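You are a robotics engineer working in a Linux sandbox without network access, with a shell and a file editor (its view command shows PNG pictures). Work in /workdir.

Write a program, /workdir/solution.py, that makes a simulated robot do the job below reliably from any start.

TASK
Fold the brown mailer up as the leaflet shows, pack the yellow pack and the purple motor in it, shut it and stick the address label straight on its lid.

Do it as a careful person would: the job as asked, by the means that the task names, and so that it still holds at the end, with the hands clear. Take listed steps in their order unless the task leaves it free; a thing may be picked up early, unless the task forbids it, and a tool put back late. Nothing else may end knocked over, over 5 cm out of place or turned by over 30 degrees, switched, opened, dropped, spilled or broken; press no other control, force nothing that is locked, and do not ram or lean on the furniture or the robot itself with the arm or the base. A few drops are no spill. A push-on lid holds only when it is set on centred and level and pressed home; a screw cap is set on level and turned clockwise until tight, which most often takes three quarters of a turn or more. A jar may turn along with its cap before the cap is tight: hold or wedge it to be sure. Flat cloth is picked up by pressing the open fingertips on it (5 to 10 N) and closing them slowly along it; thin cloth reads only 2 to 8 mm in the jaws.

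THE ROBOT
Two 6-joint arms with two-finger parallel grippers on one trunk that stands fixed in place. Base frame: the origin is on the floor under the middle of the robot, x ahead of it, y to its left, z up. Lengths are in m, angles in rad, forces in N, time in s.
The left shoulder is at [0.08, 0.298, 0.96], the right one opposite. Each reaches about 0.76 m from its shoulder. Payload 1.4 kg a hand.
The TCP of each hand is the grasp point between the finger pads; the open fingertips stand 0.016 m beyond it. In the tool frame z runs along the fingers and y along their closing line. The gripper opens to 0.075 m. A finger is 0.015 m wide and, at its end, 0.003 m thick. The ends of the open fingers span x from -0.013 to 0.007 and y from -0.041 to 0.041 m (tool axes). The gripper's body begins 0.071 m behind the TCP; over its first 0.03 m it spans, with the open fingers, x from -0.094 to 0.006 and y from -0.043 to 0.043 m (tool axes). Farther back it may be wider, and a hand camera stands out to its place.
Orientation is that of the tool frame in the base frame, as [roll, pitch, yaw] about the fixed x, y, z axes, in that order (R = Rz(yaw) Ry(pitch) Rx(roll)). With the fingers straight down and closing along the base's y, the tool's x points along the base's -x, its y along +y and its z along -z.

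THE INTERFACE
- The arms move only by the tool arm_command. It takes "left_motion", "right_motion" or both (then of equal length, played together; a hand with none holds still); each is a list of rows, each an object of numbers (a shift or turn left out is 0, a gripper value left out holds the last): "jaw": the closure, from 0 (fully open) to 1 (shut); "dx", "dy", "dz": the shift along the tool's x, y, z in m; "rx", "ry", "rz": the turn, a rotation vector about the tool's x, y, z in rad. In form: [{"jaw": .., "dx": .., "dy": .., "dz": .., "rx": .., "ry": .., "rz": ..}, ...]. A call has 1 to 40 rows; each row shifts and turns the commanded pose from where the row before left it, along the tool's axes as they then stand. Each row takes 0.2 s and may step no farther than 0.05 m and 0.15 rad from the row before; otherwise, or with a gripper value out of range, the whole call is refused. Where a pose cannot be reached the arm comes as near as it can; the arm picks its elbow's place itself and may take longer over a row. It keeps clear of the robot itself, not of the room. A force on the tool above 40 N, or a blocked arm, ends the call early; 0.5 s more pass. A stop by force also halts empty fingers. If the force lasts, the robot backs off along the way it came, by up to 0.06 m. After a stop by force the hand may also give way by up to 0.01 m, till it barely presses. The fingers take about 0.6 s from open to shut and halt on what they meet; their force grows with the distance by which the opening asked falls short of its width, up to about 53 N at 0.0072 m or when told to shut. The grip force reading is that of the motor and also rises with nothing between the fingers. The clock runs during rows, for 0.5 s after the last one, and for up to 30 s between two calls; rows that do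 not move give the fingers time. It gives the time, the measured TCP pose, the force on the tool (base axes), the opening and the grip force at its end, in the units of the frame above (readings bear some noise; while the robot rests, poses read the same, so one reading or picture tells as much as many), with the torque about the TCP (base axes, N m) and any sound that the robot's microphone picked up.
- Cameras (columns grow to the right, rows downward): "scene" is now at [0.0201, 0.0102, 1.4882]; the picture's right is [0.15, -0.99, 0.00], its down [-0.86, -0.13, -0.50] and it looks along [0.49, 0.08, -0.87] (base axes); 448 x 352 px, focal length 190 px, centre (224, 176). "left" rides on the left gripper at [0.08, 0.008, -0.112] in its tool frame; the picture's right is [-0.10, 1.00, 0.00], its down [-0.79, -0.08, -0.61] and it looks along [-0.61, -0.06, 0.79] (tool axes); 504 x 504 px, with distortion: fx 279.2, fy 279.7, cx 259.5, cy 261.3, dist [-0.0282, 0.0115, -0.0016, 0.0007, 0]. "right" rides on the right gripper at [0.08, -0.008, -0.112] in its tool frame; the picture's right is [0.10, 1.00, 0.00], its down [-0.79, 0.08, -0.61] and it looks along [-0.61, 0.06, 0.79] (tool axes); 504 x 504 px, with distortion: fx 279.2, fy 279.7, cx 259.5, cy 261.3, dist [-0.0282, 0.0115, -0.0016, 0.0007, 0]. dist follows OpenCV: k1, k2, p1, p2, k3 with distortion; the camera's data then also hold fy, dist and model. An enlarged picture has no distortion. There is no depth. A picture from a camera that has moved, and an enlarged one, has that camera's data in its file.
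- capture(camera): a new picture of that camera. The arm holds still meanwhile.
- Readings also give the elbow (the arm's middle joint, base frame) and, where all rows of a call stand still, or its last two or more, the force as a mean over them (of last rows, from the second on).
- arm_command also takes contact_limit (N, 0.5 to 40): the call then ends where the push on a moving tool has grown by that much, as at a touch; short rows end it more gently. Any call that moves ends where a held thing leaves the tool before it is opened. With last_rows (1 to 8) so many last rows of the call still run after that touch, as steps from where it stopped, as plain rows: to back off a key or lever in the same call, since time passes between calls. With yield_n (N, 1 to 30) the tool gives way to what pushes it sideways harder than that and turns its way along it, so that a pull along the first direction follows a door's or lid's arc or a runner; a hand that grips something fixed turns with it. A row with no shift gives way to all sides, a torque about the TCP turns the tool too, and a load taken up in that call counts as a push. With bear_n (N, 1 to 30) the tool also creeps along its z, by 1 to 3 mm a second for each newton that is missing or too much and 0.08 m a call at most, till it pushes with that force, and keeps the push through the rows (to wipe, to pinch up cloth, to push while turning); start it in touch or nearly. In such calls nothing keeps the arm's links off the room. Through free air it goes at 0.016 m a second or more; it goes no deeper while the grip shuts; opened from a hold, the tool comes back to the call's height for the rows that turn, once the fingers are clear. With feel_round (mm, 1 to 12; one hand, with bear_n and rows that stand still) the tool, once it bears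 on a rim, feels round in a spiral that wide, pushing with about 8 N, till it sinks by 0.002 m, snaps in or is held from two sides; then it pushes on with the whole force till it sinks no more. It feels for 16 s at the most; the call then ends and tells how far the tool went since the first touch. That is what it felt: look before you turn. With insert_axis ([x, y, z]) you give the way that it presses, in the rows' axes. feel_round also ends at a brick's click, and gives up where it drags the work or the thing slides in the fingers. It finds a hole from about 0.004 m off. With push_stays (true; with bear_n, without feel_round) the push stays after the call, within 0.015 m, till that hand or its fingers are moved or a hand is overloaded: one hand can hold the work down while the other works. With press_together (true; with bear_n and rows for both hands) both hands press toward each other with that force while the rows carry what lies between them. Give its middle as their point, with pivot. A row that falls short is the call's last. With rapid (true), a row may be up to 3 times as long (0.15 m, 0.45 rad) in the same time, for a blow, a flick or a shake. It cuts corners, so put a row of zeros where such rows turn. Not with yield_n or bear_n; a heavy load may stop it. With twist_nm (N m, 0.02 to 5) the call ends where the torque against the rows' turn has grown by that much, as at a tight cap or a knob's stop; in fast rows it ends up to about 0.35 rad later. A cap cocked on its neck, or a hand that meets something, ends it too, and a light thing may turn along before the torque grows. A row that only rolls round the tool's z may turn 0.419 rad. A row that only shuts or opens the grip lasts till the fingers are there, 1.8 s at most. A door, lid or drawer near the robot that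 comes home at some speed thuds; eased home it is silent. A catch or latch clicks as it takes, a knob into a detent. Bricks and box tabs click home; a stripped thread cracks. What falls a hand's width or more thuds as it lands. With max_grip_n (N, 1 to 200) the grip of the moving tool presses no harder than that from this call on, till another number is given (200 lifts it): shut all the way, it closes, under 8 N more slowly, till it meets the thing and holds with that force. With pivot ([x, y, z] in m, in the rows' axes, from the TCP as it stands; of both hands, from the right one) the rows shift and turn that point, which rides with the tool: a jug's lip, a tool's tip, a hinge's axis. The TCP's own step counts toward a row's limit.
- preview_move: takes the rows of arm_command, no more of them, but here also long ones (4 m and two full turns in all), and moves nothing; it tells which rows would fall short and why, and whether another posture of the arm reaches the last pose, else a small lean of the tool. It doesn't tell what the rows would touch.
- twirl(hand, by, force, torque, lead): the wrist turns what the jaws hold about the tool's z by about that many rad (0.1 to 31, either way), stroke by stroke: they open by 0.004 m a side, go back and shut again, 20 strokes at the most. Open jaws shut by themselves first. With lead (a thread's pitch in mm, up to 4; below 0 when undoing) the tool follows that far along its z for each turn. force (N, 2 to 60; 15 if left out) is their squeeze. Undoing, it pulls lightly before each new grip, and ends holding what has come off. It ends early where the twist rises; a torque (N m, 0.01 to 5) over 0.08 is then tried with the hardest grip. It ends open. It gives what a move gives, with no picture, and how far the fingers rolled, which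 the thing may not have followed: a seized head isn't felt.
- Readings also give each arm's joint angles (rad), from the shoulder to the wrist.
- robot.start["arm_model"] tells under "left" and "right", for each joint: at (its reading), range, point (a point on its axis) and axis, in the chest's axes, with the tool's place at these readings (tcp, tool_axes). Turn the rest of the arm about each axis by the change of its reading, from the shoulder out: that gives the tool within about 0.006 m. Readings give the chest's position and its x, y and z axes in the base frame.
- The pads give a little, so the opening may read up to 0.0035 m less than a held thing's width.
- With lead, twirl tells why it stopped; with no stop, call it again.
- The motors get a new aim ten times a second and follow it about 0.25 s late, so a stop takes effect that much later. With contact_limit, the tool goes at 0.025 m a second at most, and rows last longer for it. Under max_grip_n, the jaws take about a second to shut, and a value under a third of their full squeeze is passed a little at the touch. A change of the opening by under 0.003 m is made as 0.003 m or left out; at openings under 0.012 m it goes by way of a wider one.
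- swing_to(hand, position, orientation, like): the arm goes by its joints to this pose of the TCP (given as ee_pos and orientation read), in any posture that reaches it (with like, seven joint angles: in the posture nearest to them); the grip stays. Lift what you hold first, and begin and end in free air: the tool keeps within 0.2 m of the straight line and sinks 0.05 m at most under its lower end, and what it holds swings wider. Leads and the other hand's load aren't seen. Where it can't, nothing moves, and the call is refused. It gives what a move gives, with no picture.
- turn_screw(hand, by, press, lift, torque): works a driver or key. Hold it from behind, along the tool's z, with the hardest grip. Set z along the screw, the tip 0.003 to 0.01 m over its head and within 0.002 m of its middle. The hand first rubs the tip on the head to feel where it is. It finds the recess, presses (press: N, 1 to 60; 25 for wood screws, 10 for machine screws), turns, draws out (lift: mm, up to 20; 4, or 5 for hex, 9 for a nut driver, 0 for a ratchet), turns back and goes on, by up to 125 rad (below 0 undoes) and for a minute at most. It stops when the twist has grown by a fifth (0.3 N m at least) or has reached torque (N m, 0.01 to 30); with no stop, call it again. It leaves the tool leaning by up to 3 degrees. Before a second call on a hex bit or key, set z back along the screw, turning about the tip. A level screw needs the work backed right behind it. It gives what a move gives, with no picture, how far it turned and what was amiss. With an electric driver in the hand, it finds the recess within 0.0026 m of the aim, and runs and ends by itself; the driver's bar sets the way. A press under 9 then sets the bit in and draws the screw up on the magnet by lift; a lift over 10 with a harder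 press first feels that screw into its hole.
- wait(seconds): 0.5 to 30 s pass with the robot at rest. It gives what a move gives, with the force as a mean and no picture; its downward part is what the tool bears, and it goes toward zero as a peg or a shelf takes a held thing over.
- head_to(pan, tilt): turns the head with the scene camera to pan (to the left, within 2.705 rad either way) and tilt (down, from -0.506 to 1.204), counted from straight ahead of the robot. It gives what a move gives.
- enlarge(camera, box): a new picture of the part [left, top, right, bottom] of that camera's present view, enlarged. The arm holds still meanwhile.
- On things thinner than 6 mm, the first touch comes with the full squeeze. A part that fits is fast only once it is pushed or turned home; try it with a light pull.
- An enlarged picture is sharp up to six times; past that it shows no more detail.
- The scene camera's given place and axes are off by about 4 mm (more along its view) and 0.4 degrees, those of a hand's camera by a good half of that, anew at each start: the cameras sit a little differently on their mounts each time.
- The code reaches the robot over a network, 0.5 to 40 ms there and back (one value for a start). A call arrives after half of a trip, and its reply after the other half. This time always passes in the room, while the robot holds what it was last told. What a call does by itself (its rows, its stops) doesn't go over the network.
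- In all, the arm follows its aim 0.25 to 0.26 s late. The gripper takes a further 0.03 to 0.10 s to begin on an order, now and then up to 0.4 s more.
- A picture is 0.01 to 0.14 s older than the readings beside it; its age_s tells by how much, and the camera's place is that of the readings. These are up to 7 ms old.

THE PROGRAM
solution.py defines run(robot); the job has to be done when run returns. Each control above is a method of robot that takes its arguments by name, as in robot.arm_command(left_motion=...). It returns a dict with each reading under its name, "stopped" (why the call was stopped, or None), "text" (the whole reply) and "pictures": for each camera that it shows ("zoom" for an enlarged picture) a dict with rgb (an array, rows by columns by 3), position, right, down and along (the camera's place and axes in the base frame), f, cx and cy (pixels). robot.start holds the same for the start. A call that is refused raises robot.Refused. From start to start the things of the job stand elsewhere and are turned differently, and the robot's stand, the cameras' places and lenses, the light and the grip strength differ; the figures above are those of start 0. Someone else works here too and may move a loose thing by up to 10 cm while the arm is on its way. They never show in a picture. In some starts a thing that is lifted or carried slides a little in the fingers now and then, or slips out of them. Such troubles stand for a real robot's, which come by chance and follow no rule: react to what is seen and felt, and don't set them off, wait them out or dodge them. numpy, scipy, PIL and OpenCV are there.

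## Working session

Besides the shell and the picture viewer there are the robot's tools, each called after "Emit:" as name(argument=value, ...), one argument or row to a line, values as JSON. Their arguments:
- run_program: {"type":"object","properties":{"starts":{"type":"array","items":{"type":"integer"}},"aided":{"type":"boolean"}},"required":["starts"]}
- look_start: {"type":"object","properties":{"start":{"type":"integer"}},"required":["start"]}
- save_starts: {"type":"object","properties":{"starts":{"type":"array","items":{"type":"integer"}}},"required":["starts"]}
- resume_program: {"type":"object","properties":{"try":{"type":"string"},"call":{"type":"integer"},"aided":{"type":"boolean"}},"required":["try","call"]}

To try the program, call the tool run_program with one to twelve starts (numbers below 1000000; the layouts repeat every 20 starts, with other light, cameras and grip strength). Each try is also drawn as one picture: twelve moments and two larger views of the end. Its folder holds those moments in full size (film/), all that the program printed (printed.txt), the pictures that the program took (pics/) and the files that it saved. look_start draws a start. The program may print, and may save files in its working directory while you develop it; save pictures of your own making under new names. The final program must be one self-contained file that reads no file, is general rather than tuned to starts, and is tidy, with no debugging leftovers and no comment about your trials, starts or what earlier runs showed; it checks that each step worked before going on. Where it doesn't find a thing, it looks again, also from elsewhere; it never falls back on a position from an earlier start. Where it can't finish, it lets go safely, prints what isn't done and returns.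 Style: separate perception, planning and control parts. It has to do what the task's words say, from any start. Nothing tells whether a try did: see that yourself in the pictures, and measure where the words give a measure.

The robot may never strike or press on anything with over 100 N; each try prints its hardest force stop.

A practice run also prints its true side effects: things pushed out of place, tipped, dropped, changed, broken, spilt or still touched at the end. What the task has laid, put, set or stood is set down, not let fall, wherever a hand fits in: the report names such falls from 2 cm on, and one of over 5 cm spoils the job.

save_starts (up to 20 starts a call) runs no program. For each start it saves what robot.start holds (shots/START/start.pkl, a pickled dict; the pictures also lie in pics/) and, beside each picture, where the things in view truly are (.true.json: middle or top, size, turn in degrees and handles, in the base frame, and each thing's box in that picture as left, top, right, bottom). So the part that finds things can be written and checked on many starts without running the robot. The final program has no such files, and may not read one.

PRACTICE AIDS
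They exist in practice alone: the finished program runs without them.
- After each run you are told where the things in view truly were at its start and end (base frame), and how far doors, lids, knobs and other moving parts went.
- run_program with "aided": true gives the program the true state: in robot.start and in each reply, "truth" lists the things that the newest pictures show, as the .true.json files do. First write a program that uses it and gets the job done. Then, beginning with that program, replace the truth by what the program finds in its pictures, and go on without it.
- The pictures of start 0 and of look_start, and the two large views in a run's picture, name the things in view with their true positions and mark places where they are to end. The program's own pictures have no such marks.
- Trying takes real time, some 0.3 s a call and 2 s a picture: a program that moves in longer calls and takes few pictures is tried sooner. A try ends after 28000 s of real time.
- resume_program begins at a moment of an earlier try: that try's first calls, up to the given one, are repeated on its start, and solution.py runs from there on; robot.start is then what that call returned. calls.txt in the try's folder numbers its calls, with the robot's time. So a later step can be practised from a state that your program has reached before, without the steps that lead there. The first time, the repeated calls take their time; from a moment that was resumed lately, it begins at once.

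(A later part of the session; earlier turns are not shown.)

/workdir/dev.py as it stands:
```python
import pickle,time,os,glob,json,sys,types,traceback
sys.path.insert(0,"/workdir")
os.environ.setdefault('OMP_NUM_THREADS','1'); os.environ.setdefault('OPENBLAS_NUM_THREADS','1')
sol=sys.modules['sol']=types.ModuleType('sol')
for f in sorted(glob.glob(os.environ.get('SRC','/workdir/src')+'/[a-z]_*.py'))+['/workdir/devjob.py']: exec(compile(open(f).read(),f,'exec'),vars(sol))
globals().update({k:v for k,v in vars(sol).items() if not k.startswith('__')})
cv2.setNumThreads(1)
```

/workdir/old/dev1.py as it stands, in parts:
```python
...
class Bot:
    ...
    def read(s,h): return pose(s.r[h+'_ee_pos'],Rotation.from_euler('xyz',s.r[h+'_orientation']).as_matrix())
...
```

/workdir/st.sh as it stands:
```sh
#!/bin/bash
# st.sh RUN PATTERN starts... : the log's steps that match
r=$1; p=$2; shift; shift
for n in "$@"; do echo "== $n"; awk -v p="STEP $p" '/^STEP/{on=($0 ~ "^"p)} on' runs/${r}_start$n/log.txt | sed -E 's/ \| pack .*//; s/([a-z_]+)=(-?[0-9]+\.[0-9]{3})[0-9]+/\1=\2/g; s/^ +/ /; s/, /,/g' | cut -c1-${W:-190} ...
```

```bash
cd /workdir && cat src/e_clear.py src/b_arm.py
```

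```text
# ======================================================================================
# Planning: room for the arms
# ======================================================================================
TIP = np.array([0, 0, 0.016])
FULL_OPENING, FINGER_END, FINGER_LENGTH, FINGER_SPREAD, FINGER_WEDGE = 0.075, 0.003, 0.087, 0.8, 0.30
# Balls that cover the wrist and the forearm: how far along the link from the knuckle, how far off it, radius.
WRIST_BALLS = np.array([(0.076, -0.004, 0.032), (0.069, 0.077, 0.03), (0.04, 0.045, 0.028)])
FOREARM_BALLS = np.array([(-0.005, 0, 0.046), (0.04, 0.012, 0.037), (0.088, 0.028, 0.052), (0.14, 0.03, 0.046),
                          (0.19, 0.02, 0.048), (0.243, 0.019, 0.072)])
BALL_RADIUS = np.r_[WRIST_BALLS[:, 2], FOREARM_BALLS[:, 2]]
TRUNK_FRONT, TRUNK_TOP = 0.17, 0.865
BEHIND_BOARD = 0.05        # the leaflet stands this far behind the board
PLENTY, WANTED_ROOM = 0.03, 0.02


def coordinates(T, P):
    """The x, y and z that points have in the frames of a stack of poses."""
    into = np.float32(inv(T)[..., :3, :])
    return np.moveaxis(into[..., :3] @ np.float32(np.swapaxes(P, -1, -2)) + into[..., 3:], -2, 0)


def hand_room(T, P, opening, tips_may_touch=True):
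    """Room between points and a hand at these poses."""
    x, y, z = coordinates(T, P)
    y, s = np.abs(y), 0.016 - z
    across = y - np.float32(opening / 2)
    room = np.maximum(np.maximum(np.maximum(-s, s - FINGER_LENGTH), x - 0.007),
                      np.maximum((-0.01 - FINGER_SPREAD * s - x) * 0.73, np.maximum((across - FINGER_END - FINGER_WEDGE * s) * 0.96, -across)))
    if tips_may_touch:
        room += np.clip(0.014 - 0.3 * s, 0, 0.014) * (1 + np.maximum(room, 0) / 0.004)
    behind = s > (0.055 if tips_may_touch else 0)
    x, y, s = x[behind], y[behind], s[behind]
    body = np.maximum(np.maximum(np.abs(x + 0.044) - 0.05, y - 0.044), np.abs(s - 0.102) - 0.015)
    housing = np.maximum(np.sqrt((x + 0.044) ** 2 + y * y) - 0.032, np.abs(s - 0.16) - 0.05)
    camera = np.sqrt((x - 0.082) ** 2 + y * y + (s - 0.132) ** 2) - 0.026
    stalk = np.maximum(np.sqrt(y * y + (s - 0.136) ** 2) - 0.012, np.abs(x - 0.03) - 0.05)
    room[behind] = np.min([room[behind], body, housing, camera, stalk], 0)
    return room


def finger_corners(opening, s):
    """The outer corners of both fingers, s behind their ends."""
    return [(0.007 - k * (0.017 + FINGER_SPREAD * s), sign * (opening / 2 + FINGER_END + FINGER_WEDGE * s), 0.016 - s)
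            for k in (0, 1) for sign in (-1, 1)]


def hand_parts(opening):
    """The corners of each finger and of the hand's body."""
    fingers = np.array(finger_corners(opening, 0) + finger_corners(opening, FINGER_LENGTH))
    fingers = np.vstack([fingers, np.clip(fingers, (-1, -opening / 2 - 1e-6, -1), (1, opening / 2 + 1e-6, 1))])
    return fingers[fingers[:, 1] < 0], fingers[fingers[:, 1] > 0], block((-0.094, -0.048, -0.13), (0.006, 0.048, -0.071))


def hand_points(opening):
    """Points on the surface of a hand, in the tool frame."""
    P = [p for s in (0, 0.02, 0.04, 0.06, 0.08) for p in finger_corners(opening, s)]
    P += [(x, y, z) for x in (-0.094, -0.044, 0.006) for y in (-0.044, 0, 0.044) for z in (-0.071, -0.101)]
    P += [(0.032 * cos(a) - 0.044, 0.032 * sin(a), z) for a in range(0, 360, 60) for z in (-0.13, -0.17)]
    P += [(0.082 + 0.017 * a, 0.02 * b, -0.116 + 0.017 * c) for a in (-1, 1) for b in (-1, 1) for c in (-1, 1)]
    return np.array(P + [(0.02, 0, -0.12), (0.05, 0, -0.12)])


class Limb:
    """An arm and its hand at a stack of joint angles: where it truly is, or where the robot takes it to be.

    The load is a block in the tool frame."""

    def __init__(self, arm, q, opening, truly=True, load=None):
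        self.q, self.opening, self.load = q, opening, load
        foot = arm.foot if truly else np.eye(4)
        T, P, A = arm.chain(q + arm.deviation(q) if truly else q)
        self.T = foot @ T
        elbow, knuckle, wrist, across = P[:, 2], P[:, 3], P[:, 4], A[:, 1]
        ahead, back = (wrist - knuckle) / WRIST, (elbow - knuckle) / FOREARM
        self.balls = apply(foot, knuckle[:, None] + np.hstack([
            WRIST_BALLS[:, :2] @ np.stack([ahead, np.cross(ahead, across)], 1),
            FOREARM_BALLS[:, :2] @ np.stack([back, np.cross(across, back)], 1)]))
        self.points = apply(self.T, hand_points(opening))

    def carried(self, T):
        limb = copy.copy(self)
        limb.T, limb.balls, limb.points = T @ self.T, apply(T, self.balls), apply(T, self.points)
        return limb

    def room_to_points(self, P, tips_may_touch=True):
        room = np.full(len(self.q), PLENTY)
        if self.load and len(P):
            room = np.minimum(room, block_room(self.T @ self.load[0], self.load[1], P))
        near = P[((P > self.points.min(0).min(0) - PLENTY) & (P < self.points.max(0).max(0) + PLENTY)).all(1)]
        if len(near):
            room = np.minimum(room, hand_room(self.T, near, self.opening, tips_may_touch).min(-1))
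        for k in np.flatnonzero(self.balls[..., 2].min(0) - BALL_RADIUS - PLENTY < P[:, 2].max(initial=0)):
            ball = self.balls[:, k]
            room = np.minimum(room, np.sqrt(np.abs((dot(P, P) - 2 * ball @ P.T).min(1) + dot(ball, ball))) - BALL_RADIUS[k])
        return room

    def room_to_floor(self, z):
        tips = np.clip(0.02 - 0.4 * (TIP[2] - hand_points(self.opening)[:, 2]), 0, 1)
        low = np.minimum((self.points[..., 2] + tips).min(-1), (self.balls[..., 2] - BALL_RADIUS).min(-1))
        return (np.minimum(low, apply(self.T, block_points(*self.load, 1))[..., 2].min(-1)) if self.load else low) - z

    def room_to_trunk(self):
        away = lambda P: np.hypot(np.maximum(P[..., 0] - TRUNK_FRONT, 0), np.maximum(P[..., 2] - TRUNK_TOP, 0))
        return np.minimum(away(self.points).min(-1), (away(self.balls) - BALL_RADIUS)[:, :5].min(-1))

    def room_to_limb(self, other):
        apart = self.balls[:, :, None] - other.balls[:, None]
        room = [(np.sqrt(dot(apart, apart)) - BALL_RADIUS - BALL_RADIUS[:, None]).min((1, 2))]
        for a, b in ((self, other), (other, self)):
            room += [hand_room(a.T, b.points, a.opening, False).min(-1) + 0.004,
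                     (hand_room(a.T, b.balls, a.opening, False) - BALL_RADIUS).min(-1)]
        return np.min(room, 0) - 0.002

    def pierces(self, panels):
        """Whether a finger goes through one of the panels, which lie at these poses."""
        edges = apply(self.T, finger_corners(self.opening, 0.012) + finger_corners(self.opening, FINGER_LENGTH))
        through = np.zeros(len(self.q), bool)
        for name, T in panels.items():
            a, b = np.split(((edges.reshape(-1, 3) - T[:3, 3]) @ T[:3, :3]).reshape(edges.shape), 2, 1)
            crossing = a[..., 2] * b[..., 2] < 0
            if crossing.any():
                a, b = a[crossing], b[crossing]
                through[np.nonzero(crossing)[0][beyond(OUTLINES[name], a + (b - a) * a[:, 2:] / (a - b)[:, 2:]) < -0.002]] = True
        return through


def block_points(T, size, gap=0.016):
    """Points on the sides and the top of a block whose middle is at pose T."""
    grid = np.stack(np.meshgrid(*[np.linspace(-0.5, 0.5, int(s / gap) + 2) for s in size]), -1).reshape(-1, 3)
    return apply(T, grid[(np.abs(grid[:, :2]).max(1) > 0.499) | (grid[:, 2] > 0.499)] * size)


def block_room(T, size, P):
    return np.max([np.abs(along) - length / 2 for along, length in zip(coordinates(T, P), size)], 0).min(-1)


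class Scene:
    """What is known of the workplace: the mailer's pose and fold angles, and the blocks around it."""

    def __init__(self, box, angles, blocks, floor, board=None):
        self.box, self.blocks, self.floor, self.board = box, dict(blocks), floor, board
        self.angles = {**dict.fromkeys(HINGES, 0.0), **angles}

    def but(self, box=None, **angles):
        return Scene(self.box if box is None else box, {**self.angles, **angles}, self.blocks, self.floor, self.board)

    def laid_flat(self):
        """The scene once the base, if it stands tipped about its back crease, is pressed down."""
        level = pose(np.r_[apply(self.box, BACK_CREASE)[:2], self.floor], rot(Z * yaw_of(self.box)))
        return self.but(level @ pose(-BACK_CREASE))

    def panel(self, name):
        return self.box @ panel_pose(name, self.angles)

    @cached_property
    def points(self):
        return {name: apply(self.panel(name), P) for name, P in PANEL_POINTS.items()}

    @cached_property
    def raised(self):
        """The poses of the panels that stand up from the board."""
        return {name: self.panel(name) for name, P in self.points.items() if P[:, 2].max() > self.floor + 0.004}

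    @cached_property
    def _distances(self):
        shapes = [(apply(self.panel(name), P) - self.box[:3, 3])[:, :2] * 500 + 250 for name, P in PANEL_CORNERS.items()]
        outside = np.uint8(paint((500, 500), shapes) == 0)
        return (cv2.distanceTransform(outside, cv2.DIST_L2, 5) - cv2.distanceTransform(1 - outside, cv2.DIST_L2, 5)) / 500

    def off_mailer(self, P):
        """How far points lie outside the mailer, as seen from above."""
        return sample(self._distances, (P - self.box[:3, 3])[..., :2] * 500 + 250)

    def on_board(self, P):
        return -beyond(self.board[:, :2], P)

    def holds(self, name):
        return name in self.blocks and beyond(OUTLINES["base"], apply(inv(self.box), self.blocks[name][0][:3, 3])) < 0

    def with_mailer_moved(self, T):
        blocks = {name: (T @ at if self.holds(name) else at, size) for name, (at, size) in self.blocks.items()}
        return Scene(T @ self.box, self.angles, blocks, self.floor, self.board)

    def room_to_move(self, moved):
        """Room of the mailer to the things around it and to the board's rim after each of these moves."""
        things = np.vstack([block_points(*block) for name, block in self.blocks.items() if not self.holds(name)])
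        corners = apply(moved, np.vstack([apply(self.panel(name), P) for name, P in PANEL_CORNERS.items()]))
        return np.min([self.off_mailer(apply(inv(moved), things[things[:, 2] < self.floor + 0.005])).min(-1),
                       self.on_board(corners[:, :4]).min(-1), corners[..., 0].min(-1) - TRUNK_FRONT,
                       self.board[:, 0].max() + BEHIND_BOARD - corners[..., 0].max(-1)], 0)

    def placed(self, name, T):
        """The scene with a block at another pose, or without it."""
        blocks = {**self.blocks, name: (T, SIZES[name])}
        return Scene(self.box, self.angles, {k: block for k, block in blocks.items() if block[0] is not None}, self.floor, self.board)

    def room(self, limb, touched=(), tips_may_touch=True, moved=None):
        """Room of a limb to all but the other arm; the fingers may lie against the touched things.

        The mailer may be taken as moved, differently for each of the limb's postures."""
        room = np.minimum(limb.room_to_floor(self.floor), limb.room_to_trunk())
        if self.board is not None:
            tips = limb.points[:, :4]
            room = np.min([room, self.board[:, 0].max() + BEHIND_BOARD - limb.points[..., 0].max(-1),
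                           np.where(tips[..., 2] < self.floor + 0.006, self.on_board(tips) + 0.03, PLENTY).min(-1)], 0)
        near, apart, things = ([np.zeros((0, 3))] for _ in range(3))
        things += [block_points(*block) for name, block in self.blocks.items() if name not in touched and not self.holds(name)]
        apart += [block_points(*block) for name, block in self.blocks.items() if self.holds(name)]
        for name in self.raised:
            (near if name in touched else apart).append(self.points[name][self.points[name][:, 2] > self.floor + 0.004])
        room = np.minimum(room, limb.room_to_points(np.vstack(things), tips_may_touch))
        limb = limb if moved is None else limb.carried(inv(moved))
        return np.min([room, limb.room_to_points(np.vstack(apart), tips_may_touch), limb.room_to_points(np.vstack(near)) + 0.012,
                       np.where(limb.pierces({name: T for name, T in self.raised.items() if name not in touched}), -0.005, PLENTY)], 0)


# ======================================================================================
# Arm model
# ======================================================================================
JOINTS = [0, 1, 3, 4, 5, 6]
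SHOULDER_OUT, UPPER_ARM, FOREARM, FOREARM_BEND, WRIST = 0.02, 0.264, 0.2522, 0.2402, 0.074
TCP_FROM_WRIST = np.array([0.044, 0, 0.1663])
LINK_MASS = np.array([0, 1.4, 1.0, 0.45, 0.4, 0.75])
JOINT_FLEX = rad([0, 0.04, 0.04, 0.4, 0.4, 0.4])      # rad per N m, beyond the encoders
JOINT_STIFFNESS = np.array([80.0, 80.0, 80.0, 10.0, 10.0, 10.0])
USUAL_ERRORS = np.repeat([0.006, 0.06, 0.007, 0.006, 0.003, 0.004], 3)
HOME_POSTURE = rad([0, 18, 87, 75, 90, 0])


class Arm:
    """Kinematics of one arm: as its motors read it, and as it truly stands after calibration.

    All methods take one pose or set of joint angles, or a stack of them."""

    def __init__(self, start, hand):
        model = start["arm_model"][hand]
        self.hand, self.side = hand, 1.0 if hand == "left" else -1.0
        self.range = np.array(model["range"])[JOINTS]
        self.base = np.r_[model["point"][0][:2], model["point"][1][2]] + start["chest position"]
        self.set_errors(np.zeros(18))

    def set_errors(self, x):
        """x: six joint offsets, the twist of the arm as a whole and that of its camera on the mount."""
        self.errors = np.array(x)
        foot = pose([0.4, 0, 0.8])
        self.offset, self.foot, self.mount = self.errors[:6], foot @ twist(x[6:12]) @ inv(foot), twist(x[12:18])
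        bent = HOME_POSTURE + self.offset + self._sag(*self.chain(HOME_POSTURE))
        self.shift = (self.chain(HOME_POSTURE)[0] - self.chain(bent)[0])[:3, 3]

    def calibrate(self, q, seen):
        """Finds the errors from readings of the joints and the poses at which the camera saw the tool then.

        Gives how far (m) the two still lie apart."""
        def misfit(x):
            self.set_errors(x * USUAL_ERRORS)
            off = inv(np.array(seen)) @ self.true_pose(np.array(q)) @ self.mount
            return np.r_[off[:, :3, 3].ravel() / 0.001, Rotation.from_matrix(off[:, :3, :3]).as_rotvec().ravel() / 0.006, x]
        left_over = misfit(least_squares(misfit, self.errors / USUAL_ERRORS, loss="soft_l1").x)[:3 * len(q)]
        return 0.001 * np.median(np.linalg.norm(left_over.reshape(-1, 3), axis=1))

    def chain(self, q):
        """Tool pose, joint points and joint axes at these joint angles."""
        q, s = np.moveaxis(np.asarray(q, float), -1, 0)[..., None], self.side
        out = np.cos(q[0]) * X - s * np.sin(q[0]) * Y
        across = np.cross(Z, out)
        along = lambda pitch: np.sin(pitch) * out + np.cos(pitch) * Z
        shoulder = self.base + SHOULDER_OUT * out
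        elbow = shoulder + UPPER_ARM * along(q[1])
        knuckle = elbow + FOREARM * along(q[1] + q[2] - FOREARM_BEND)
        ahead, below = along(q[1] + q[2] + q[3]), along(q[1] + q[2] + q[3] + np.pi / 2)
        wrist = knuckle + WRIST * ahead
        z = np.sin(q[4]) * ahead - s * np.cos(q[4]) * across
        x = np.cos(q[5]) * below - s * np.sin(q[5]) * np.cross(z, below)
        R = np.stack([x, np.cross(z, x), z], -1)
        points = np.stack([self.base + 0 * out, shoulder, elbow, knuckle, wrist, wrist], -2)
        spins = np.stack([0 * out - s * Z, across, across, across, -s * below, -s * z], -2)
        return pose(wrist + R @ TCP_FROM_WRIST, R), points, spins

    def solve(self, T):
        """Joint angles of the bare chain for a pose; out of reach, the elbow's lies under its range."""
        s, x, z = self.side, T[..., :3, 0], T[..., :3, 2]
        wrist = T[..., :3, 3] - T[..., :3, :3] @ TCP_FROM_WRIST - self.base
        yaw = np.arctan2(wrist[..., 1], wrist[..., 0])
        out = np.cos(yaw)[..., None] * X + np.sin(yaw)[..., None] * Y
        pitch = np.arctan2(-z[..., 2], dot(z, out)) + np.pi / 2
        pitch = np.where(pitch < 0, pitch + 2 * np.pi, pitch)
        below = np.cos(pitch)[..., None] * out - np.sin(pitch)[..., None] * Z
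        r, h = dot(wrist, out) - SHOULDER_OUT - WRIST * np.sin(pitch), wrist[..., 2] - WRIST * np.cos(pitch)
        c = (r * r + h * h - UPPER_ARM ** 2 - FOREARM ** 2) / (2 * UPPER_ARM * FOREARM)
        bend = np.arccos(np.clip(c, -1, 1))
        q1 = np.arctan2(r, h) - np.arctan2(FOREARM * np.sin(bend), UPPER_ARM + FOREARM * np.cos(bend))
        q2 = bend + FOREARM_BEND - np.maximum(c - 1, 0) * 10
        return np.stack([-s * yaw, q1, q2, pitch - q1 - q2, np.arccos(np.clip(-s * dot(z, np.cross(Z, out)), -1, 1)),
                         np.arctan2(-s * dot(x, np.cross(z, below)), dot(x, below))], -1)

    @staticmethod
    def _sag(T, P, A):
        com = np.concatenate([P[..., :1, :], (P[..., 1:5, :] + P[..., 2:, :]) / 2,
                              (T @ [-0.044, 0, -0.09, 1])[..., None, :3]], -2)
        further = np.triu(np.ones((6, 6))) * LINK_MASS
        lever = further @ com - further.sum(1)[:, None] * P
        return JOINT_FLEX * 9.81 * (A[..., 1] * lever[..., 0] - A[..., 0] * lever[..., 1])

    def deviation(self, q):
        """How far the joints truly stand from these readings: their offsets, their sag under the links' weight, and
        a bounded part that keeps the tool's place true at the home posture."""
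        T, P, A = self.chain(q + self.offset)
        jacobian = np.concatenate([np.cross(A, T[..., None, :3, 3] - P), A], -1)
        normal = jacobian @ np.swapaxes(jacobian, -1, -2) + 1e-8 * np.eye(6)
        part = np.linalg.solve(normal, jacobian[..., :3] @ self.shift[:, None])[..., 0]
        return self.offset + self._sag(T, P, A) + part / np.maximum(np.abs(part).max(-1, keepdims=True) / 0.155, 1)

    def true_pose(self, q):
        return self.foot @ self.chain(q + self.deviation(q))[0]

    def joints_for(self, T, rounds=4):
        """Motor readings at which the tool truly stands at T."""
        q = true = self.solve(inv(self.foot) @ T)
        for _ in range(rounds):
            q = true - self.deviation(q)
        return q

    def slack(self, q):
        """How far, in rad, these joint angles lie inside the range in which the arm works well."""
        low = np.maximum(self.range[:, 0], [-2, -0.15, 0.62, -2, 0.3, -3])
        high = np.minimum(self.range[:, 1], [2, 2, 2.8, 2, np.pi - 0.3, 3])
        return np.minimum(q - low, high - q).min(-1)

    def torques(self, q, force, point):
        """Joint torques with which the tool pushes with this force at a tool point."""
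        T, P, A = self.chain(q + self.deviation(q))
        reach = (turned(T[..., :3, :3], point) + T[..., :3, 3])[..., None, :] - P
        return turned(np.cross(A, reach), force)

    def lead(self, q, force, point):
        """How far the motors' aim must lead for such a push."""
        return self.torques(q, force, point) * (1 / JOINT_STIFFNESS + JOINT_FLEX)
```

```bash
cd /workdir && grep -h "^cal" runs/079_start25/log.txt runs/079_start30/log.txt runs/079_start28/log.txt; W=170 ./st.sh 079 'begin' 25 30 28 | head -90
```

```text
cal left True [ 0.2 -0.8  0.  -2.5  2.   2. ] [ 0. -1.  1.] [-0.  1.  2.]
cal right True [-0.4  0.2  0.4  4.6 -1.8 -2. ] [ 5. -3.  0.] [1. 1. 4.]
cal left True [-0.   0.2  0.4  2.2  0.9 -0.2] [-5.  5.  4.] [-0. -2. -2.]
cal right True [-0.1 -0.2  0.6  2.9 -0.9 -1.6] [-3.  7.  5.] [-3.  2.  3.]
cal left True [-0.1  0.2 -0.2  0.6 -1.5 -0.5] [ 4. -3. -5.] [-3.  0.  2.]
cal right True [ 0.2 -0.   0.2  0.6  1.5  2.3] [ 1. -5. -4.] [-0.  3. -3.]
== 25
STEP begin try 0 call 62 t=97
 plan raise the front wall left scoop_u=-0.026 tilt=8.23 u=-0.028 flip=-0.208 skew=-19 hold_u=-0.026 hold_v=0.089 hold_heading=193 hold_tilt=38.5 room 10 cost 7 8s 
 3 c65 l o60 e[2,0,2] F[1,0,1] r o60 e[-3,-1,-3] F[2,1,20] | 478 4 -107.0
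 5 c66 l o60 e[-4,9,-6] F[-2,1,6] r o60 e[-3,-1,-3] F[-1,0,19] | 478 4 -107.0
 8 c67 l o61 e[-5,6,-6] F[-7,3,3] r o60 e[-5,2,-4] F[1,0,20] | 478 4 -107.0
 14 c68 l o60 e[49,-15,4] F[-3,2,0] r o60 e[-6,2,-5] F[1,0,19] | 478 4 -107.0
 17 c69 l o60 e[2,1,-4] F[0,0,0] r o60 e[-6,2,-5] F[1,-1,18] | 478 4 -107.0
 18 c70 l o61 e[-4,3,-4] F[-9,4,1] r o60 e[-6,2,-5] F[1,0,19] | 478 4 -107.0
 24 c71 l o40 e[19,0,-7] F[-1,1,1] r o60 e[-7,3,-5] F[1,0,20] | 478 4 -107.0
 25 c72 l o20 e[0,0,-6] F[-4,1,0] r o60 e[-3,-1,-3] F[0,0,18] | 478 4 -107.0
 26 c74 l o0 e[0,0,-6] F[0,-1,0] r o60 e[-3,-1,-2] F[0,0,17] | 478 4 -107.0
 TROUBLE Trouble the jaws missed the front wall
 look p84 480 3 -106.4 
STEP begin try 1 call 85 t=146
 plan raise the front wall left scoop_u=-0.036 tilt=8.17 u=-0.036 flip=-1 skew=-21.8 hold_u=-0.035 hold_v=0.090 hold_heading=185 hold_tilt=39.9 room 11 cost 7 9s 
 3 c88 l o60 e[2,-3,1] F[-1,1,1] r o60 e[-5,-2,-6] F[0,0,19] | 478 4 -107.0
 5 c89 l o60 e[-4,5,-5] F[-1,2,7] r o60 e[-5,-2,-6] F[1,0,20] | 479 4 -107.0
 8 c90 l o61 e[-7,6,-6] F[-11,4,6] r o60 e[-6,2,-6] F[2,0,19] | 479 4 -107.0
 14 c91 l o60 e[49,-14,3] F[-3,1,-1] r o60 e[-7,2,-6] F[2,0,20] | 479 4 -107.0
 17 c92 l o60 e[2,1,-2] F[0,0,4] r o60 e[-7,2,-6] F[1,1,18] | 479 4 -107.0
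 18 c93 l o61 e[2,0,-1] F[-6,3,4] r o60 e[-7,2,-6] F[2,1,20] | 479 4 -107.0
 24 c94 l o40 e[18,0,-7] F[-1,0,-1] r o60 e[-7,2,-6] F[2,0,20] | 478 4 -107.0
 25 c95 l o20 e[0,0,-5] F[-2,0,0] r o60 e[-4,-2,-4] F[-1,0,15] | 478 4 -107.0
 26 c97 l o0 e[0,0,-5] F[-1,1,0] r o60 e[-3,-3,-4] F[-1,0,16] | 478 4 -107.0
 TROUBLE Trouble the jaws missed the front wall
 look p107 479 3 -106.4 
STEP begin try 2 call 108 t=199
 plan raise the front wall left scoop_u=-0.038 tilt=7.49 u=-0.038 flip=-0.405 skew=-21.2 hold_u=-0.038 hold_v=0.085 hold_heading=188 hold_tilt=43.3 room 11 cost 7 9s 
 3 c111 l o60 e[2,0,2] F[0,0,0] r o60 e[-5,-3,-6] F[0,2,19] | 478 4 -107.0
 5 c112 l o60 e[-3,7,-5] F[-1,0,5] r o60 e[-5,-3,-6] F[1,1,19] | 478 4 -107.0
 8 c113 l o60 e[-8,7,-5] F[-12,5,7] r o60 e[-7,1,-6] F[1,0,18] | 478 4 -107.0
 14 c114 l o60 e[50,-15,5] F[-1,-1,-1] r o60 e[-7,1,-6] F[1,0,20] | 478 4 -107.0
 17 c115 l o60 e[2,0,-2] F[0,0,1] r o60 e[-7,1,-6] F[0,-1,20] | 478 4 -107.0
 18 c116 l o60 e[1,1,-2] F[-4,1,1] r o60 e[-7,1,-6] F[0,1,18] | 478 4 -107.0
 24 c117 l o40 e[19,-1,-6] F[-2,0,0] r o60 e[-7,1,-6] F[0,-1,19] | 478 4 -107.0
 25 c118 l o20 e[0,0,-4] F[-3,0,0] r o60 e[-4,-3,-5] F[-4,0,17] | 478 4 -107.0
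 26 c120 l o0 e[0,0,-4] F[-1,0,-1] r o60 e[-3,-3,-4] F[-2,-1,17] | 478 4 -107.0
 TROUBLE Trouble the jaws missed the front wall
 look p130 479 3 -106.4 
STEP begin try 3 call 131 t=253
STOP ('begin',()) t=253 cpu=72
== 30
STEP begin try 0 call 62 t=96
 plan raise the front wall left scoop_u=0.060 tilt=8.55 u=0.060 flip=-0.474 skew=10.5 hold_u=0.060 hold_v=0.105 hold_heading=76.8 hold_tilt=-30.7 room 17 cost 7 6s 
 3 c65 l o60 e[3,-1,2] F[1,0,0] r o60 e[0,-2,-4] F[-3,-1,19] | 503 58 -151.0
 5 c66 l o60 e[1,2,-2] F[-1,0,7] r o60 e[1,-2,-4] F[-2,-1,20] | 503 58 -151.0
 8 c67 l o60 e[1,-1,-1] F[-6,6,3] r o60 e[-1,0,-3] F[1,-3,18] | 503 58 -151.0
 14 c68 l o60 e[-3,6,-8] F[-3,6,2] r o60 e[-1,-1,-3] F[1,-5,21] | 504 57 -151.0 tip=24 front=8 back=15 lid=9
 17 c69 l o60 e[1,0,1] F[0,0,1] r o60 e[-1,-1,-3] F[0,-3,19] | 503 58 -151.0
 18 c70 l o60 e[32,-30,10] F[-1,1,0] r o60 e[-1,-1,-3] F[-1,-3,20] | 503 58 -151.0
 24 c71 l o40 e[10,-15,-2] F[-1,0,0] r o60 e[-1,-1,-3] F[0,-3,20] | 503 59 -151.0
 25 c72 l o20 e[0,0,-1] F[1,0,0] r o60 e[2,-3,-2] F[0,0,15] | 503 59 -151.0
 26 c74 l o0 e[0,0,-1] F[-1,1,0] r o60 e[1,-3,-3] F[-1,-1,16] | 503 59 -151.0
 TROUBLE Trouble the jaws missed the front wall
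 look p84 498 64 -151.0 
STEP begin try 1 call 85 t=141
 plan raise the front wall left scoop_u=0.061 tilt=7.49 u=0.061 flip=-0.809 skew=10.9 hold_u=0.061 hold_v=0.101 hold_heading=201 hold_tilt=32.5 room 17 cost 7 5s 
 3 c88 l o60 e[0,0,2] F[0,0,0] r o60 e[-3,-3,-4] F[1,1,20] | 504 59 -151.0
 5 c89 l o60 e[0,1,-2] F[-1,0,6] r o60 e[-2,-4,-4] F[1,0,20] | 504 59 -151.0
 8 c90 l o61 e[1,-1,-1] F[-6,6,3] r o60 e[-4,1,-3] F[1,-2,20] | 504 59 -151.0
 14 c91 l o61 e[-1,2,-7] F[-4,6,1] r o60 e[-4,0,-4] F[2,-2,18] | 504 59 -151.0 tip=29 front=8 back=28
 17 c92 l o60 e[1,-1,1] F[0,0,1] r o60 e[-4,0,-4] F[1,-2,20] | 504 59 -151.0
 18 c93 l o61 e[3,-2,0] F[-6,8,1] r o60 e[-4,0,-4] F[1,-1,18] | 504 59 -151.0
 24 c94 l o40 e[3,-3,-2] F[-3,4,0] r o60 e[-4,0,-4] F[1,-2,20] | 505 59 -151.0 tip=51 front=7 back=51
 25 c95 l o20 e[-1,8,-3] F[-1,2,0] r o60 e[-1,-4,-3] F[0,2,15] | 504 59 -151.0 tip=59 front=6 back=55
 26 c97 l o2 e[3,1,-1] F[-1,1,0] r o60 e[-2,-3,-3] F[1,0,17] | 504 59 -151.0 tip=58 front=23 back=55
 27 c99 l o2 e[5,-6,1] F[-2,1,-1] r o60 e[-2,-3,-3] F[1,0,16] | 504 58 -151.0 tip=81 front=10 back=78
 30 c100 l o2 e[6,-4,1] F[1,0,0] r o60 e[-1,0,-4] F[3,2,-1] | 504 59 -151.0 tip=59 front=16 back=59
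 35 c103 l o2 e[1,2,-3] F[-2,1,1] r o20 e[-1,-1,-1] F[1,-1,0] | 502 60 -151.0 front=94 back=37
 38 c104 l o50 e[0,0,-4] F[0,-1,0] r o20 e[-1,-1,-1] F[0,1,1] | 506 55 -149.0 front=50 back=37
 look p106 498 61 -148.5 front=51 back=37 
== 28
STEP begin try 0 call 62 t=87
 plan raise the front wall right scoop_u=0.033 tilt=7.06 u=0.031 flip=-1 skew=17.6 hold_u=0.011 hold_v=0.094 hold_heading=176 hold_tilt=-35 room 11 cost 8 8s 
 3 c65 r o60 e[-2,1,0] F[-1,0,0] l o60 e[-1,3,-1] F[-2,0,21] | 464 28 -89.0
 5 c66 r o60 e[-1,1,-1] F[0,2,9] l o60 e[-1,2,-1] F[-1,0,20] | 464 28 -89.0
 8 c67 r o60 e[1,0,-1] F[-8,-3,5] l o60 e[-4,1,-2] F[3,-1,20] | 464 28 -89.0
 TEXT 68 arm_command ['right hand out of reach,approached as far as the arm can: row 5 (row 5: the arm would meet the other arm; short by 0.003 m and 0.0 rad)']
 TEXT 69 arm_command ['right hand out of reach,approached as far as the arm can: row 1 (row 1: the arm would meet the other arm; short by 0.012 m and 0.0 rad)']
 TROUBLE Trouble a pose is out of reach
 TEXT 71 arm_command ['right hand out of reach,approached as far as the arm can: row 3 (row 3: the arm would meet the other arm; short by 0.004 m and 0.0 rad)']
 TEXT 72 arm_command ['right hand out of reach,approached as far as the arm can: row 1 (row 1: the arm would meet the other arm; short by 0.015 m and 0.0 rad)']
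 TEXT 73 arm_command ['right hand out of reach,approached as far as the arm can: row 1 (row 1: the arm would meet the other arm; short by 0.006 m and 0.0 rad)']
 TEXT 74 arm_command ['right hand out of reach,approached as far as the arm can: row 1 (row 1: the arm would meet the other arm; short by 0.016 m and 0.0 rad)']
 look p82 464 24 -89.4 
STEP begin try 1 call 83 t=127
 plan raise the front wall right scoop_u=0.056 tilt=7 u=0.055 flip=-1 skew=13.2 hold_u=0.032 hold_v=0.078 hold_heading=174 hold_tilt=-34.7 room 13 cost 6 8s 
 3 c86 r o60 e[0,1,1] F[0,-1,0] l o60 e[-4,1,-2] F[0,0,20] | 463 29 -89.0
 5 c87 r o60 e[-1,1,-1] F[0,0,6] l o60 e[-4,1,-2] F[0,0,20] | 463 29 -89.0
```

```bash
cd /workdir && cat > mv.py <<'E'
# when did things move between pictures (truth)?
exec(open('/workdir/dev.py').read())
for d in sorted(glob.glob('runs/%s_start*'%sys.argv[1])):
    last={}; out=[]
    for f in sorted(glob.glob(d+'/p_*.pkl')):
        p,r,truth,a=pickle.load(open(f,'rb'))
        for t in truth or []:
            if 'centre' in t and not t['name'].startswith('brown mailer '):
                c=np.array(t['centre'][:2]); n=t['name']
                if n in last and np.linalg.norm(c-last[n])>0.008 and (r['t']<150 or (n!='brown mailer' and r['t']<750)): out.append('%s@%s t=%.0f %.0fmm'%(n,f[-7:-4],r['t'],1e3*np.linalg.norm(c-last[n])))
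                last[n]=c
    print(d[5:],out[:5])
E
python mv.py 079 | cut -c1-250; python mv.py 076 | cut -c1-250
```

```text
079_start21 []
079_start23 []
079_start25 []
079_start26 []
079_start27 []
079_start28 []
079_start29 []
079_start30 []
079_start31 []
079_start33 []
079_start37 ['brown mailer@083 t=144 11mm']
079_start39 []
076_start0 []
076_start12 []
076_start14 ['brown mailer@082 t=148 9mm']
076_start15 ['brown mailer@087 t=144 26mm', 'yellow pack@327 t=736 360mm']
076_start16 ['address label@082 t=147 196mm', 'label feeder@082 t=147 198mm']
076_start17 []
076_start18 []
076_start19 []
076_start2 ['brown mailer@074 t=123 42mm']
076_start4 []
```

```bash
cd /workdir && head -8 runs/079_start25/log.txt | cut -c1-200; for n in 21 23 25 26 27 28 29 30 31 33 37 39; do echo -n "$n "; grep -m3 -E "^ +(5|8) c|plan raise" runs/079_start$n/log.txt | sed -E 's/\|.*//; s/plan raise the front wall//; s/ +/ /g; s/tilt.*flip/flip/; s/skew.*//' | tr '\n' ' ' | sed 's/, /,/g'; echo; done; cat src/d_see.py | sed -n 1,175p
```

```text
cal left True [ 0.2 -0.8  0.  -2.5  2.   2. ] [ 0. -1.  1.] [-0.  1.  2.]
  look p33 479 3 -106.4  | pack 434 319 59 (1 -3 -3) motor 644 178 -156 (-2 -4 -7) feeder 493 -306 -90 (-3 1 -1)
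cal right True [-0.4  0.2  0.4  4.6 -1.8 -2. ] [ 5. -3.  0.] [1. 1. 4.]
  look p61 479 3 -106.4  | pack 434 319 59 (1 -3 -3) motor 644 178 -156 (-2 -4 -7) feeder 494 -306 -90 (-3 1 -1)
STEP begin try 0 call 62 t=97
  plan raise the front wall left scoop_u=-0.0265 tilt=8.23 u=-0.028 flip=-0.208 skew=-19 hold_u=-0.0265 hold_v=0.089 hold_heading=193 hold_tilt=38.5 room 10 cost 7 8s 
     3 c65 l o60 e[2, 0, 2] F[1, 0, 1] r o60 e[-3, -1, -3] F[2, 1, 20] | 478 4 -107.0
     5 c66 l o60 e[-4, 9, -6] F[-2, 1, 6] r o60 e[-3, -1, -3] F[-1, 0, 19] | 478 4 -107.0
21  left scoop_u=-0.0605 flip=0.773   5 c66 l o60 e[-3,-1,-1] F[2,-2,8] r o60 e[-3,-2,-4] F[1,0,19]   8 c67 l o60 e[2,1,-1] F[-6,1,5] r o60 e[-5,0,-5] F[1,-1,19]  
23  right scoop_u=0.0622 flip=-0.289   5 c66 r o60 e[-1,0,-1] F[0,0,7] l o60 e[-3,3,-4] F[0,-1,19]   8 c67 r o61 e[2,-2,-1] F[-8,-1,5] l o60 e[-6,1,-6] F[3,-1,19]  
25  left scoop_u=-0.0265 flip=-0.208   5 c66 l o60 e[-4,9,-6] F[-2,1,6] r o60 e[-3,-1,-3] F[-1,0,19]   8 c67 l o61 e[-5,6,-6] F[-7,3,3] r o60 e[-5,2,-4] F[1,0,20]  
26  right scoop_u=0.0359 flip=-0.798   5 c66 r o60 e[1,-1,-1] F[0,0,7] l o60 e[-5,2,1] F[-2,-1,21]   8 c67 r o60 e[2,-4,-1] F[-5,2,4] l o60 e[-8,-1,-1] F[0,0,20]  
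27  right scoop_u=0.066 flip=-0.812   5 c66 r o60 e[-2,0,-1] F[1,1,8] l o60 e[-3,4,-5] F[-1,0,20]   8 c67 r o60 e[1,-2,-1] F[-8,-1,4] l o60 e[-4,1,-5] F[1,0,20]  
28  right scoop_u=0.0331 flip=-1   5 c66 r o60 e[-1,1,-1] F[0,2,9] l o60 e[-1,2,-1] F[-1,0,20]   8 c67 r o60 e[1,0,-1] F[-8,-3,5] l o60 e[-4,1,-2] F[3,-1,20]  
29  left scoop_u=-0.0292 flip=0.355   5 c66 l o60 e[-3,0,-1] F[0,0,8] r o60 e[-3,-6,-2] F[0,0,20]   8 c67 l o60 e[1,-2,-2] F[-8,0,1] r o60 e[-5,-4,-2] F[3,-1,21]  
30  left scoop_u=0.0606 flip=-0.474   5 c66 l o60 e[1,2,-2] F[-1,0,7] r o60 e[1,-2,-4] F[-2,-1,20]   8 c67 l o60 e[1,-1,-1] F[-6,6,3] r o60 e[-1,0,-3] F[1,-3,18]  
31  right scoop_u=0.0611 flip=-0.725   5 c66 r o60 e[-2,0,-1] F[-2,0,9] l o60 e[-3,1,-5] F[1,-1,20]   8 c67 r o60 e[2,-2,-1] F[-7,-1,5] l o60 e[-4,-2,-4] F[1,0,19]  
33  left scoop_u=-0.0311 flip=-0.617   5 c66 l o60 e[-3,2,-1] F[1,1,7] r o60 e[-3,-5,-4] F[-1,-1,20]   8 c67 l o60 e[1,5,-1] F[-6,0,3] r o60 e[-5,-2,-3] F[2,-1,20]  
37  right scoop_u=-0.066 flip=0.0716   5 c66 r o60 e[0,0,-1] F[-2,-1,7] l o60 e[-2,11,-3] F[-3,3,22]   8 c67 r o60 e[0,3,0] F[5,-6,4] l o60 e[-2,9,-3] F[-6,4,24]  
39  right scoop_u=0.0244 flip=0.294   5 c66 r o60 e[-4,-4,-3] F[-1,-1,4] l o60 e[-4,5,-3] F[-2,1,21]   8 c67 r o60 e[1,-3,-2] F[-8,-3,2] l o60 e[-6,2,-3] F[4,2,20]  


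# ======================================================================================
# Perception: pictures
# ======================================================================================
class View:
    """A picture, the pose of its camera, and maps of what its pixels look like."""

    def __init__(self, picture):
        turn = np.column_stack([picture[axis] for axis in ("right", "down", "along")])
        self.T = pose(picture["position"], Rotation.from_matrix(turn).as_matrix())
        self.focal = np.array([picture["f"], picture.get("fy", picture["f"])])
        self.centre, self.distortion = np.array([picture["cx"], picture["cy"]]) - 0.5, picture.get("dist")
        self.rgb = cv2.GaussianBlur(picture["rgb"].astype(np.float32), (0, 0), 0.6)
        self.size = np.array(self.rgb.shape[1::-1])
        r, g, b = cv2.split(self.rgb)
        self.light = np.log(cv2.morphologyEx(r, cv2.MORPH_OPEN, np.ones((3, 3))) + 15)
        total = r + g + b + 30
        self.yellow = (1.5 * g - b - 0.5 * r > 0.11 * total) & (r > g)
        self.purple = (0.8 * r + 0.2 * b - g > 0.022 * total) & (b - g > 0.05 * total)
        self.white = (np.minimum(r, b) > 0.8 * self.rgb.max(-1)) & (g > 1.35 * np.median(g))
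        self.card = np.clip(8 * (2 * r - g - b) / total, -1, 1) * ~(self.yellow | self.purple)      # -1 on the board
        self.green = (self.card < -0.8) & (g > 1.04 * b)

    def pixels(self, P):
        P = apply(inv(self.T), P)
        x, y = np.moveaxis(P[..., :2] / np.maximum(P[..., 2:], 0.01), -1, 0)
        if self.distortion is not None:
            k1, k2, p1, p2, _ = self.distortion
            r = np.minimum(x * x + y * y, 4)
            gain = 1 + k1 * r + k2 * r * r + 2 * (p1 * y + p2 * x)
            x, y = x * gain + p2 * r, y * gain + p1 * r
        return np.stack([x, y], -1) * self.focal + self.centre

    def shows(self, pixels, margin=3):
        return ((pixels > margin) & (pixels < self.size - 1 - margin)).all(-1)

    def on_level(self, pixels, z):
        """Where the rays of these pixels meet a level plane."""
        ray = turned(self.T[:3, :3], vec(*np.moveaxis((pixels - self.centre) / self.focal, -1, 0), 1))
        return self.T[:3, 3] + ray * (z - self.T[2, 3]) / ray[..., 2:]


def paint(shape, polygons):
    """An image in which convex polygons are filled with their numbers, from one on."""
    image = np.zeros(shape, np.uint8)
    for number, corners in enumerate(polygons, 1):
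        cv2.fillConvexPoly(image, cv2.convexHull(np.int32(corners * 8)), number, cv2.LINE_8, 3)
    return image


def sample(image, pixels):
    flat = np.float32(pixels).reshape(-1, pixels.shape[-2], 2)
    return cv2.remap(image, flat, None, cv2.INTER_LINEAR, borderMode=cv2.BORDER_REPLICATE).reshape(pixels.shape[:-1])


# ======================================================================================
# Perception: the mailer's pose and fold angles
# ======================================================================================
FOLDS = list(HINGES)[1:]


def edge_samples(gap=0.008):
    """Points along the panels' edges: their panel, place and outward way, and whether the card is cut or creased there."""
    found = []
    for k, name in enumerate(HINGES):
        outline = OUTLINES[name]
        for a, b in zip(outline, np.roll(outline, -1, 0)):
            count, out = int(np.linalg.norm(b - a) / gap), unit([b[1] - a[1], a[0] - b[0]])
            for p in a + np.outer((np.arange(count) + 0.5) / max(count, 1), b - a):
                cut = all(beyond(OUTLINES[other], p) > 0.001 for other in HINGES if other != name)
                found.append((k, [*p, 0], [*out * np.sign(out @ (p - outline.mean(0))), 0], cut))
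    return map(np.array, zip(*found))


EDGE_PANEL, EDGE_POINT, EDGE_OUT, EDGE_CUT = edge_samples()
PANEL_CORNERS = {name: np.c_[outline, np.zeros(len(outline))] for name, outline in OUTLINES.items()}


class Outline:
    """How a view would show the mailer, for a stack of poses and of fold angles."""

    def __init__(self, view, box, angles):
        self.view, poses = view, {"base": box}
        for name, angle in zip(FOLDS, angles.T):
            poses[name] = poses[HINGES[name][0]] @ fold(name, angle)
        self.poses = list(poses.values())

    def _carried(self, shift):
        P = EDGE_POINT + shift
        return np.concatenate([apply(T, P[EDGE_PANEL == k]) for k, T in enumerate(self.poses)], 1)

    def trace(self):
        """Of each edge point: its pixel, the outward way there, half the width of the card's rim, and whether it shows."""
        view, P = self.view, self._carried(0)
        self.middle = view.pixels(P)
        along, out, up = (view.pixels(self._carried(shift * CARD / 2)) - self.middle for shift in (np.cross(Z, EDGE_OUT), EDGE_OUT, Z))
        across = along[..., ::-1] * (1, -1) / (np.linalg.norm(along, axis=-1, keepdims=True) + 1e-9)
        self.out = across * np.sign(dot(across, out))[..., None]
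        self.length, self.shown = np.linalg.norm(along, axis=-1) * 0.016 / CARD, view.shows(self.middle)
        near = np.zeros(P.shape[:2])
        for k, (name, T) in enumerate(zip(HINGES, self.poses)):
            into = inv(T)
            eye, Q = apply(into, view.T[:3, 3])[:, None], apply(into, P)
            near[:, EDGE_PANEL == k] = np.sign(eye[..., 2])
            behind = np.nonzero((Q[..., 2] * np.sign(eye[..., 2]) < -0.001) & self.shown)
            eye, Q = eye[behind[0], 0], Q[behind]
            self.shown[behind] = beyond(OUTLINES[name], Q + (eye - Q) * Q[:, 2:] / (Q - eye)[:, 2:]) > 0.001
        self.face = near * dot(up, self.out)
        return self

    def evidence(self, offset=0.0):
        """How much the picture looks like the card's edge at an offset from each point: against the board, and at all."""
        def fall(image, at, span):
            ends = [sample(image, self.middle + (offset + at + step)[..., None] * self.out) for step in (-span, span)]
            return ends[0] - ends[1], np.minimum(ends[0], -ends[1])

        view, rim = self.view, np.abs(self.face)
        on_board = np.clip(2 * fall(view.card, rim, 3)[1], 0, 1) * np.maximum(fall(view.card, rim, 1.2)[0], 0) / 2
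        down, up = fall(view.light, self.face, 1.2)[0], -fall(view.light, rim, 1.2)[0]
        step = np.maximum(np.maximum(down, 0) + np.maximum(up, 0) - 0.04, 0)
        return on_board * self.shown, step / (step + 0.2) * self.shown

    def covered(self):
        """For each candidate: the card that it covers, less the board, and how well its panels part light from shade."""
        view, found = self.view, []
        corners = [apply(T, PANEL_CORNERS[name]) for name, T in zip(HINGES, self.poses)]
        depth = np.array([np.linalg.norm(P.mean(1) - view.T[:3, 3], axis=1) for P in corners]).T
        card, light = (cv2.resize(image, None, fx=0.5, fy=0.5, interpolation=cv2.INTER_AREA) for image in (view.card, view.light))
        on_card = np.flatnonzero(card > 0.5)
        light = light.take(on_card) - light.take(on_card).mean()
        for polygons, order in zip(zip(*[view.pixels(P) / 2 - 0.25 for P in corners]), np.argsort(-depth)):
            drawn = paint(card.shape, [polygons[k] for k in order])
            panel = drawn.take(on_card)
            found.append(cv2.mean(card, drawn)[0] * cv2.countNonZero(drawn) + 0.5 * (np.bincount(panel, light) ** 2 / (np.bincount(panel) + 20)).sum())
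        return 4 * np.array(found)

    def score(self):
        """Adds the edges that each candidate meets; those that fall on one another count as one."""
        on_board, at_all = self.trace().evidence()
        weight, crowd = self.length * self.shown * np.where(EDGE_CUT, 1, 0.3), []
        for cells, w in zip(np.int32(np.clip(self.middle, 0, self.view.size - 1) / 2), weight):
            image = np.zeros(self.view.size // 2, np.float32)
            np.add.at(image, tuple(cells.T), w.astype(np.float32))
            crowd.append(cv2.GaussianBlur(image, (7, 7), 1.5)[tuple(cells.T)] * 1.8)
        return self.covered() + 4 * dot(weight / np.maximum(crowd, 1), 0.5 * on_board + at_all - 0.35 * EDGE_CUT)


def fit_edges(view, placed, spread, reaches):
    """Values, each about as small as its spread, at which the edges of the placed mailer meet those in the picture.

    Also gives how far, in pixels, each edge point that shows against the board is left off."""
    x, steps = np.zeros(len(spread)), np.vstack([0 * spread, np.diag(spread * 1e-3)])
    for reach in reaches:
        outline, offsets = Outline(view, *placed(x[None])).trace(), np.arange(-reach, reach + 0.1, 0.5)[:, None]
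        on_board, at_all = outline.evidence(offsets)
        strength = on_board + 0.5 * at_all * EDGE_CUT * (reach < 6)
        peak = np.clip((strength * np.exp(-0.7 * (offsets / reach) ** 2)).argmax(0), 1, len(offsets) - 2)
        every = np.arange(len(peak))
        a, b, c = (strength[peak + k, every] for k in (-1, 0, 1))
        off = offsets[peak, 0] + 0.25 * (c - a) / (2 * b - a - c + 1e-6) * (b >= np.maximum(a, c))
        trust = np.where((b > 0.2) & (b >= np.maximum(a, c)), b * b, 0)
        moved = view.pixels(Outline(view, *placed(x + steps))._carried(0))
        slope, change = dot(moved[1:] - moved[0], outline.out).T * 1e3, np.zeros(len(x))
        for scale in (1, 0.5, 0.25, 0.25):
            weight = trust / (1 + ((off - slope @ change) / (scale * reach)) ** 2) / (0.6 * reach) ** 2
            change = np.linalg.solve(slope.T * weight @ slope + np.eye(len(x)), slope.T * weight @ off - x / spread)
        x = x + change * spread
    return x, np.where((on_board[peak, every] > 0.3) & (trust > 0), off - slope @ change, np.nan)


# The mailer's state: the place of its back crease (x, y), its yaw, how far its base is tipped, and its fold angles.
STATE = ["x", "y", "yaw", "tip"] + FOLDS
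SIDE_PARTS = ("outer", "top", "inner")
TIPPINGS = [(tip, back) for back in range(0, 61, 3) for tip in (0, back)]      # it lies on its base or on its lid
```

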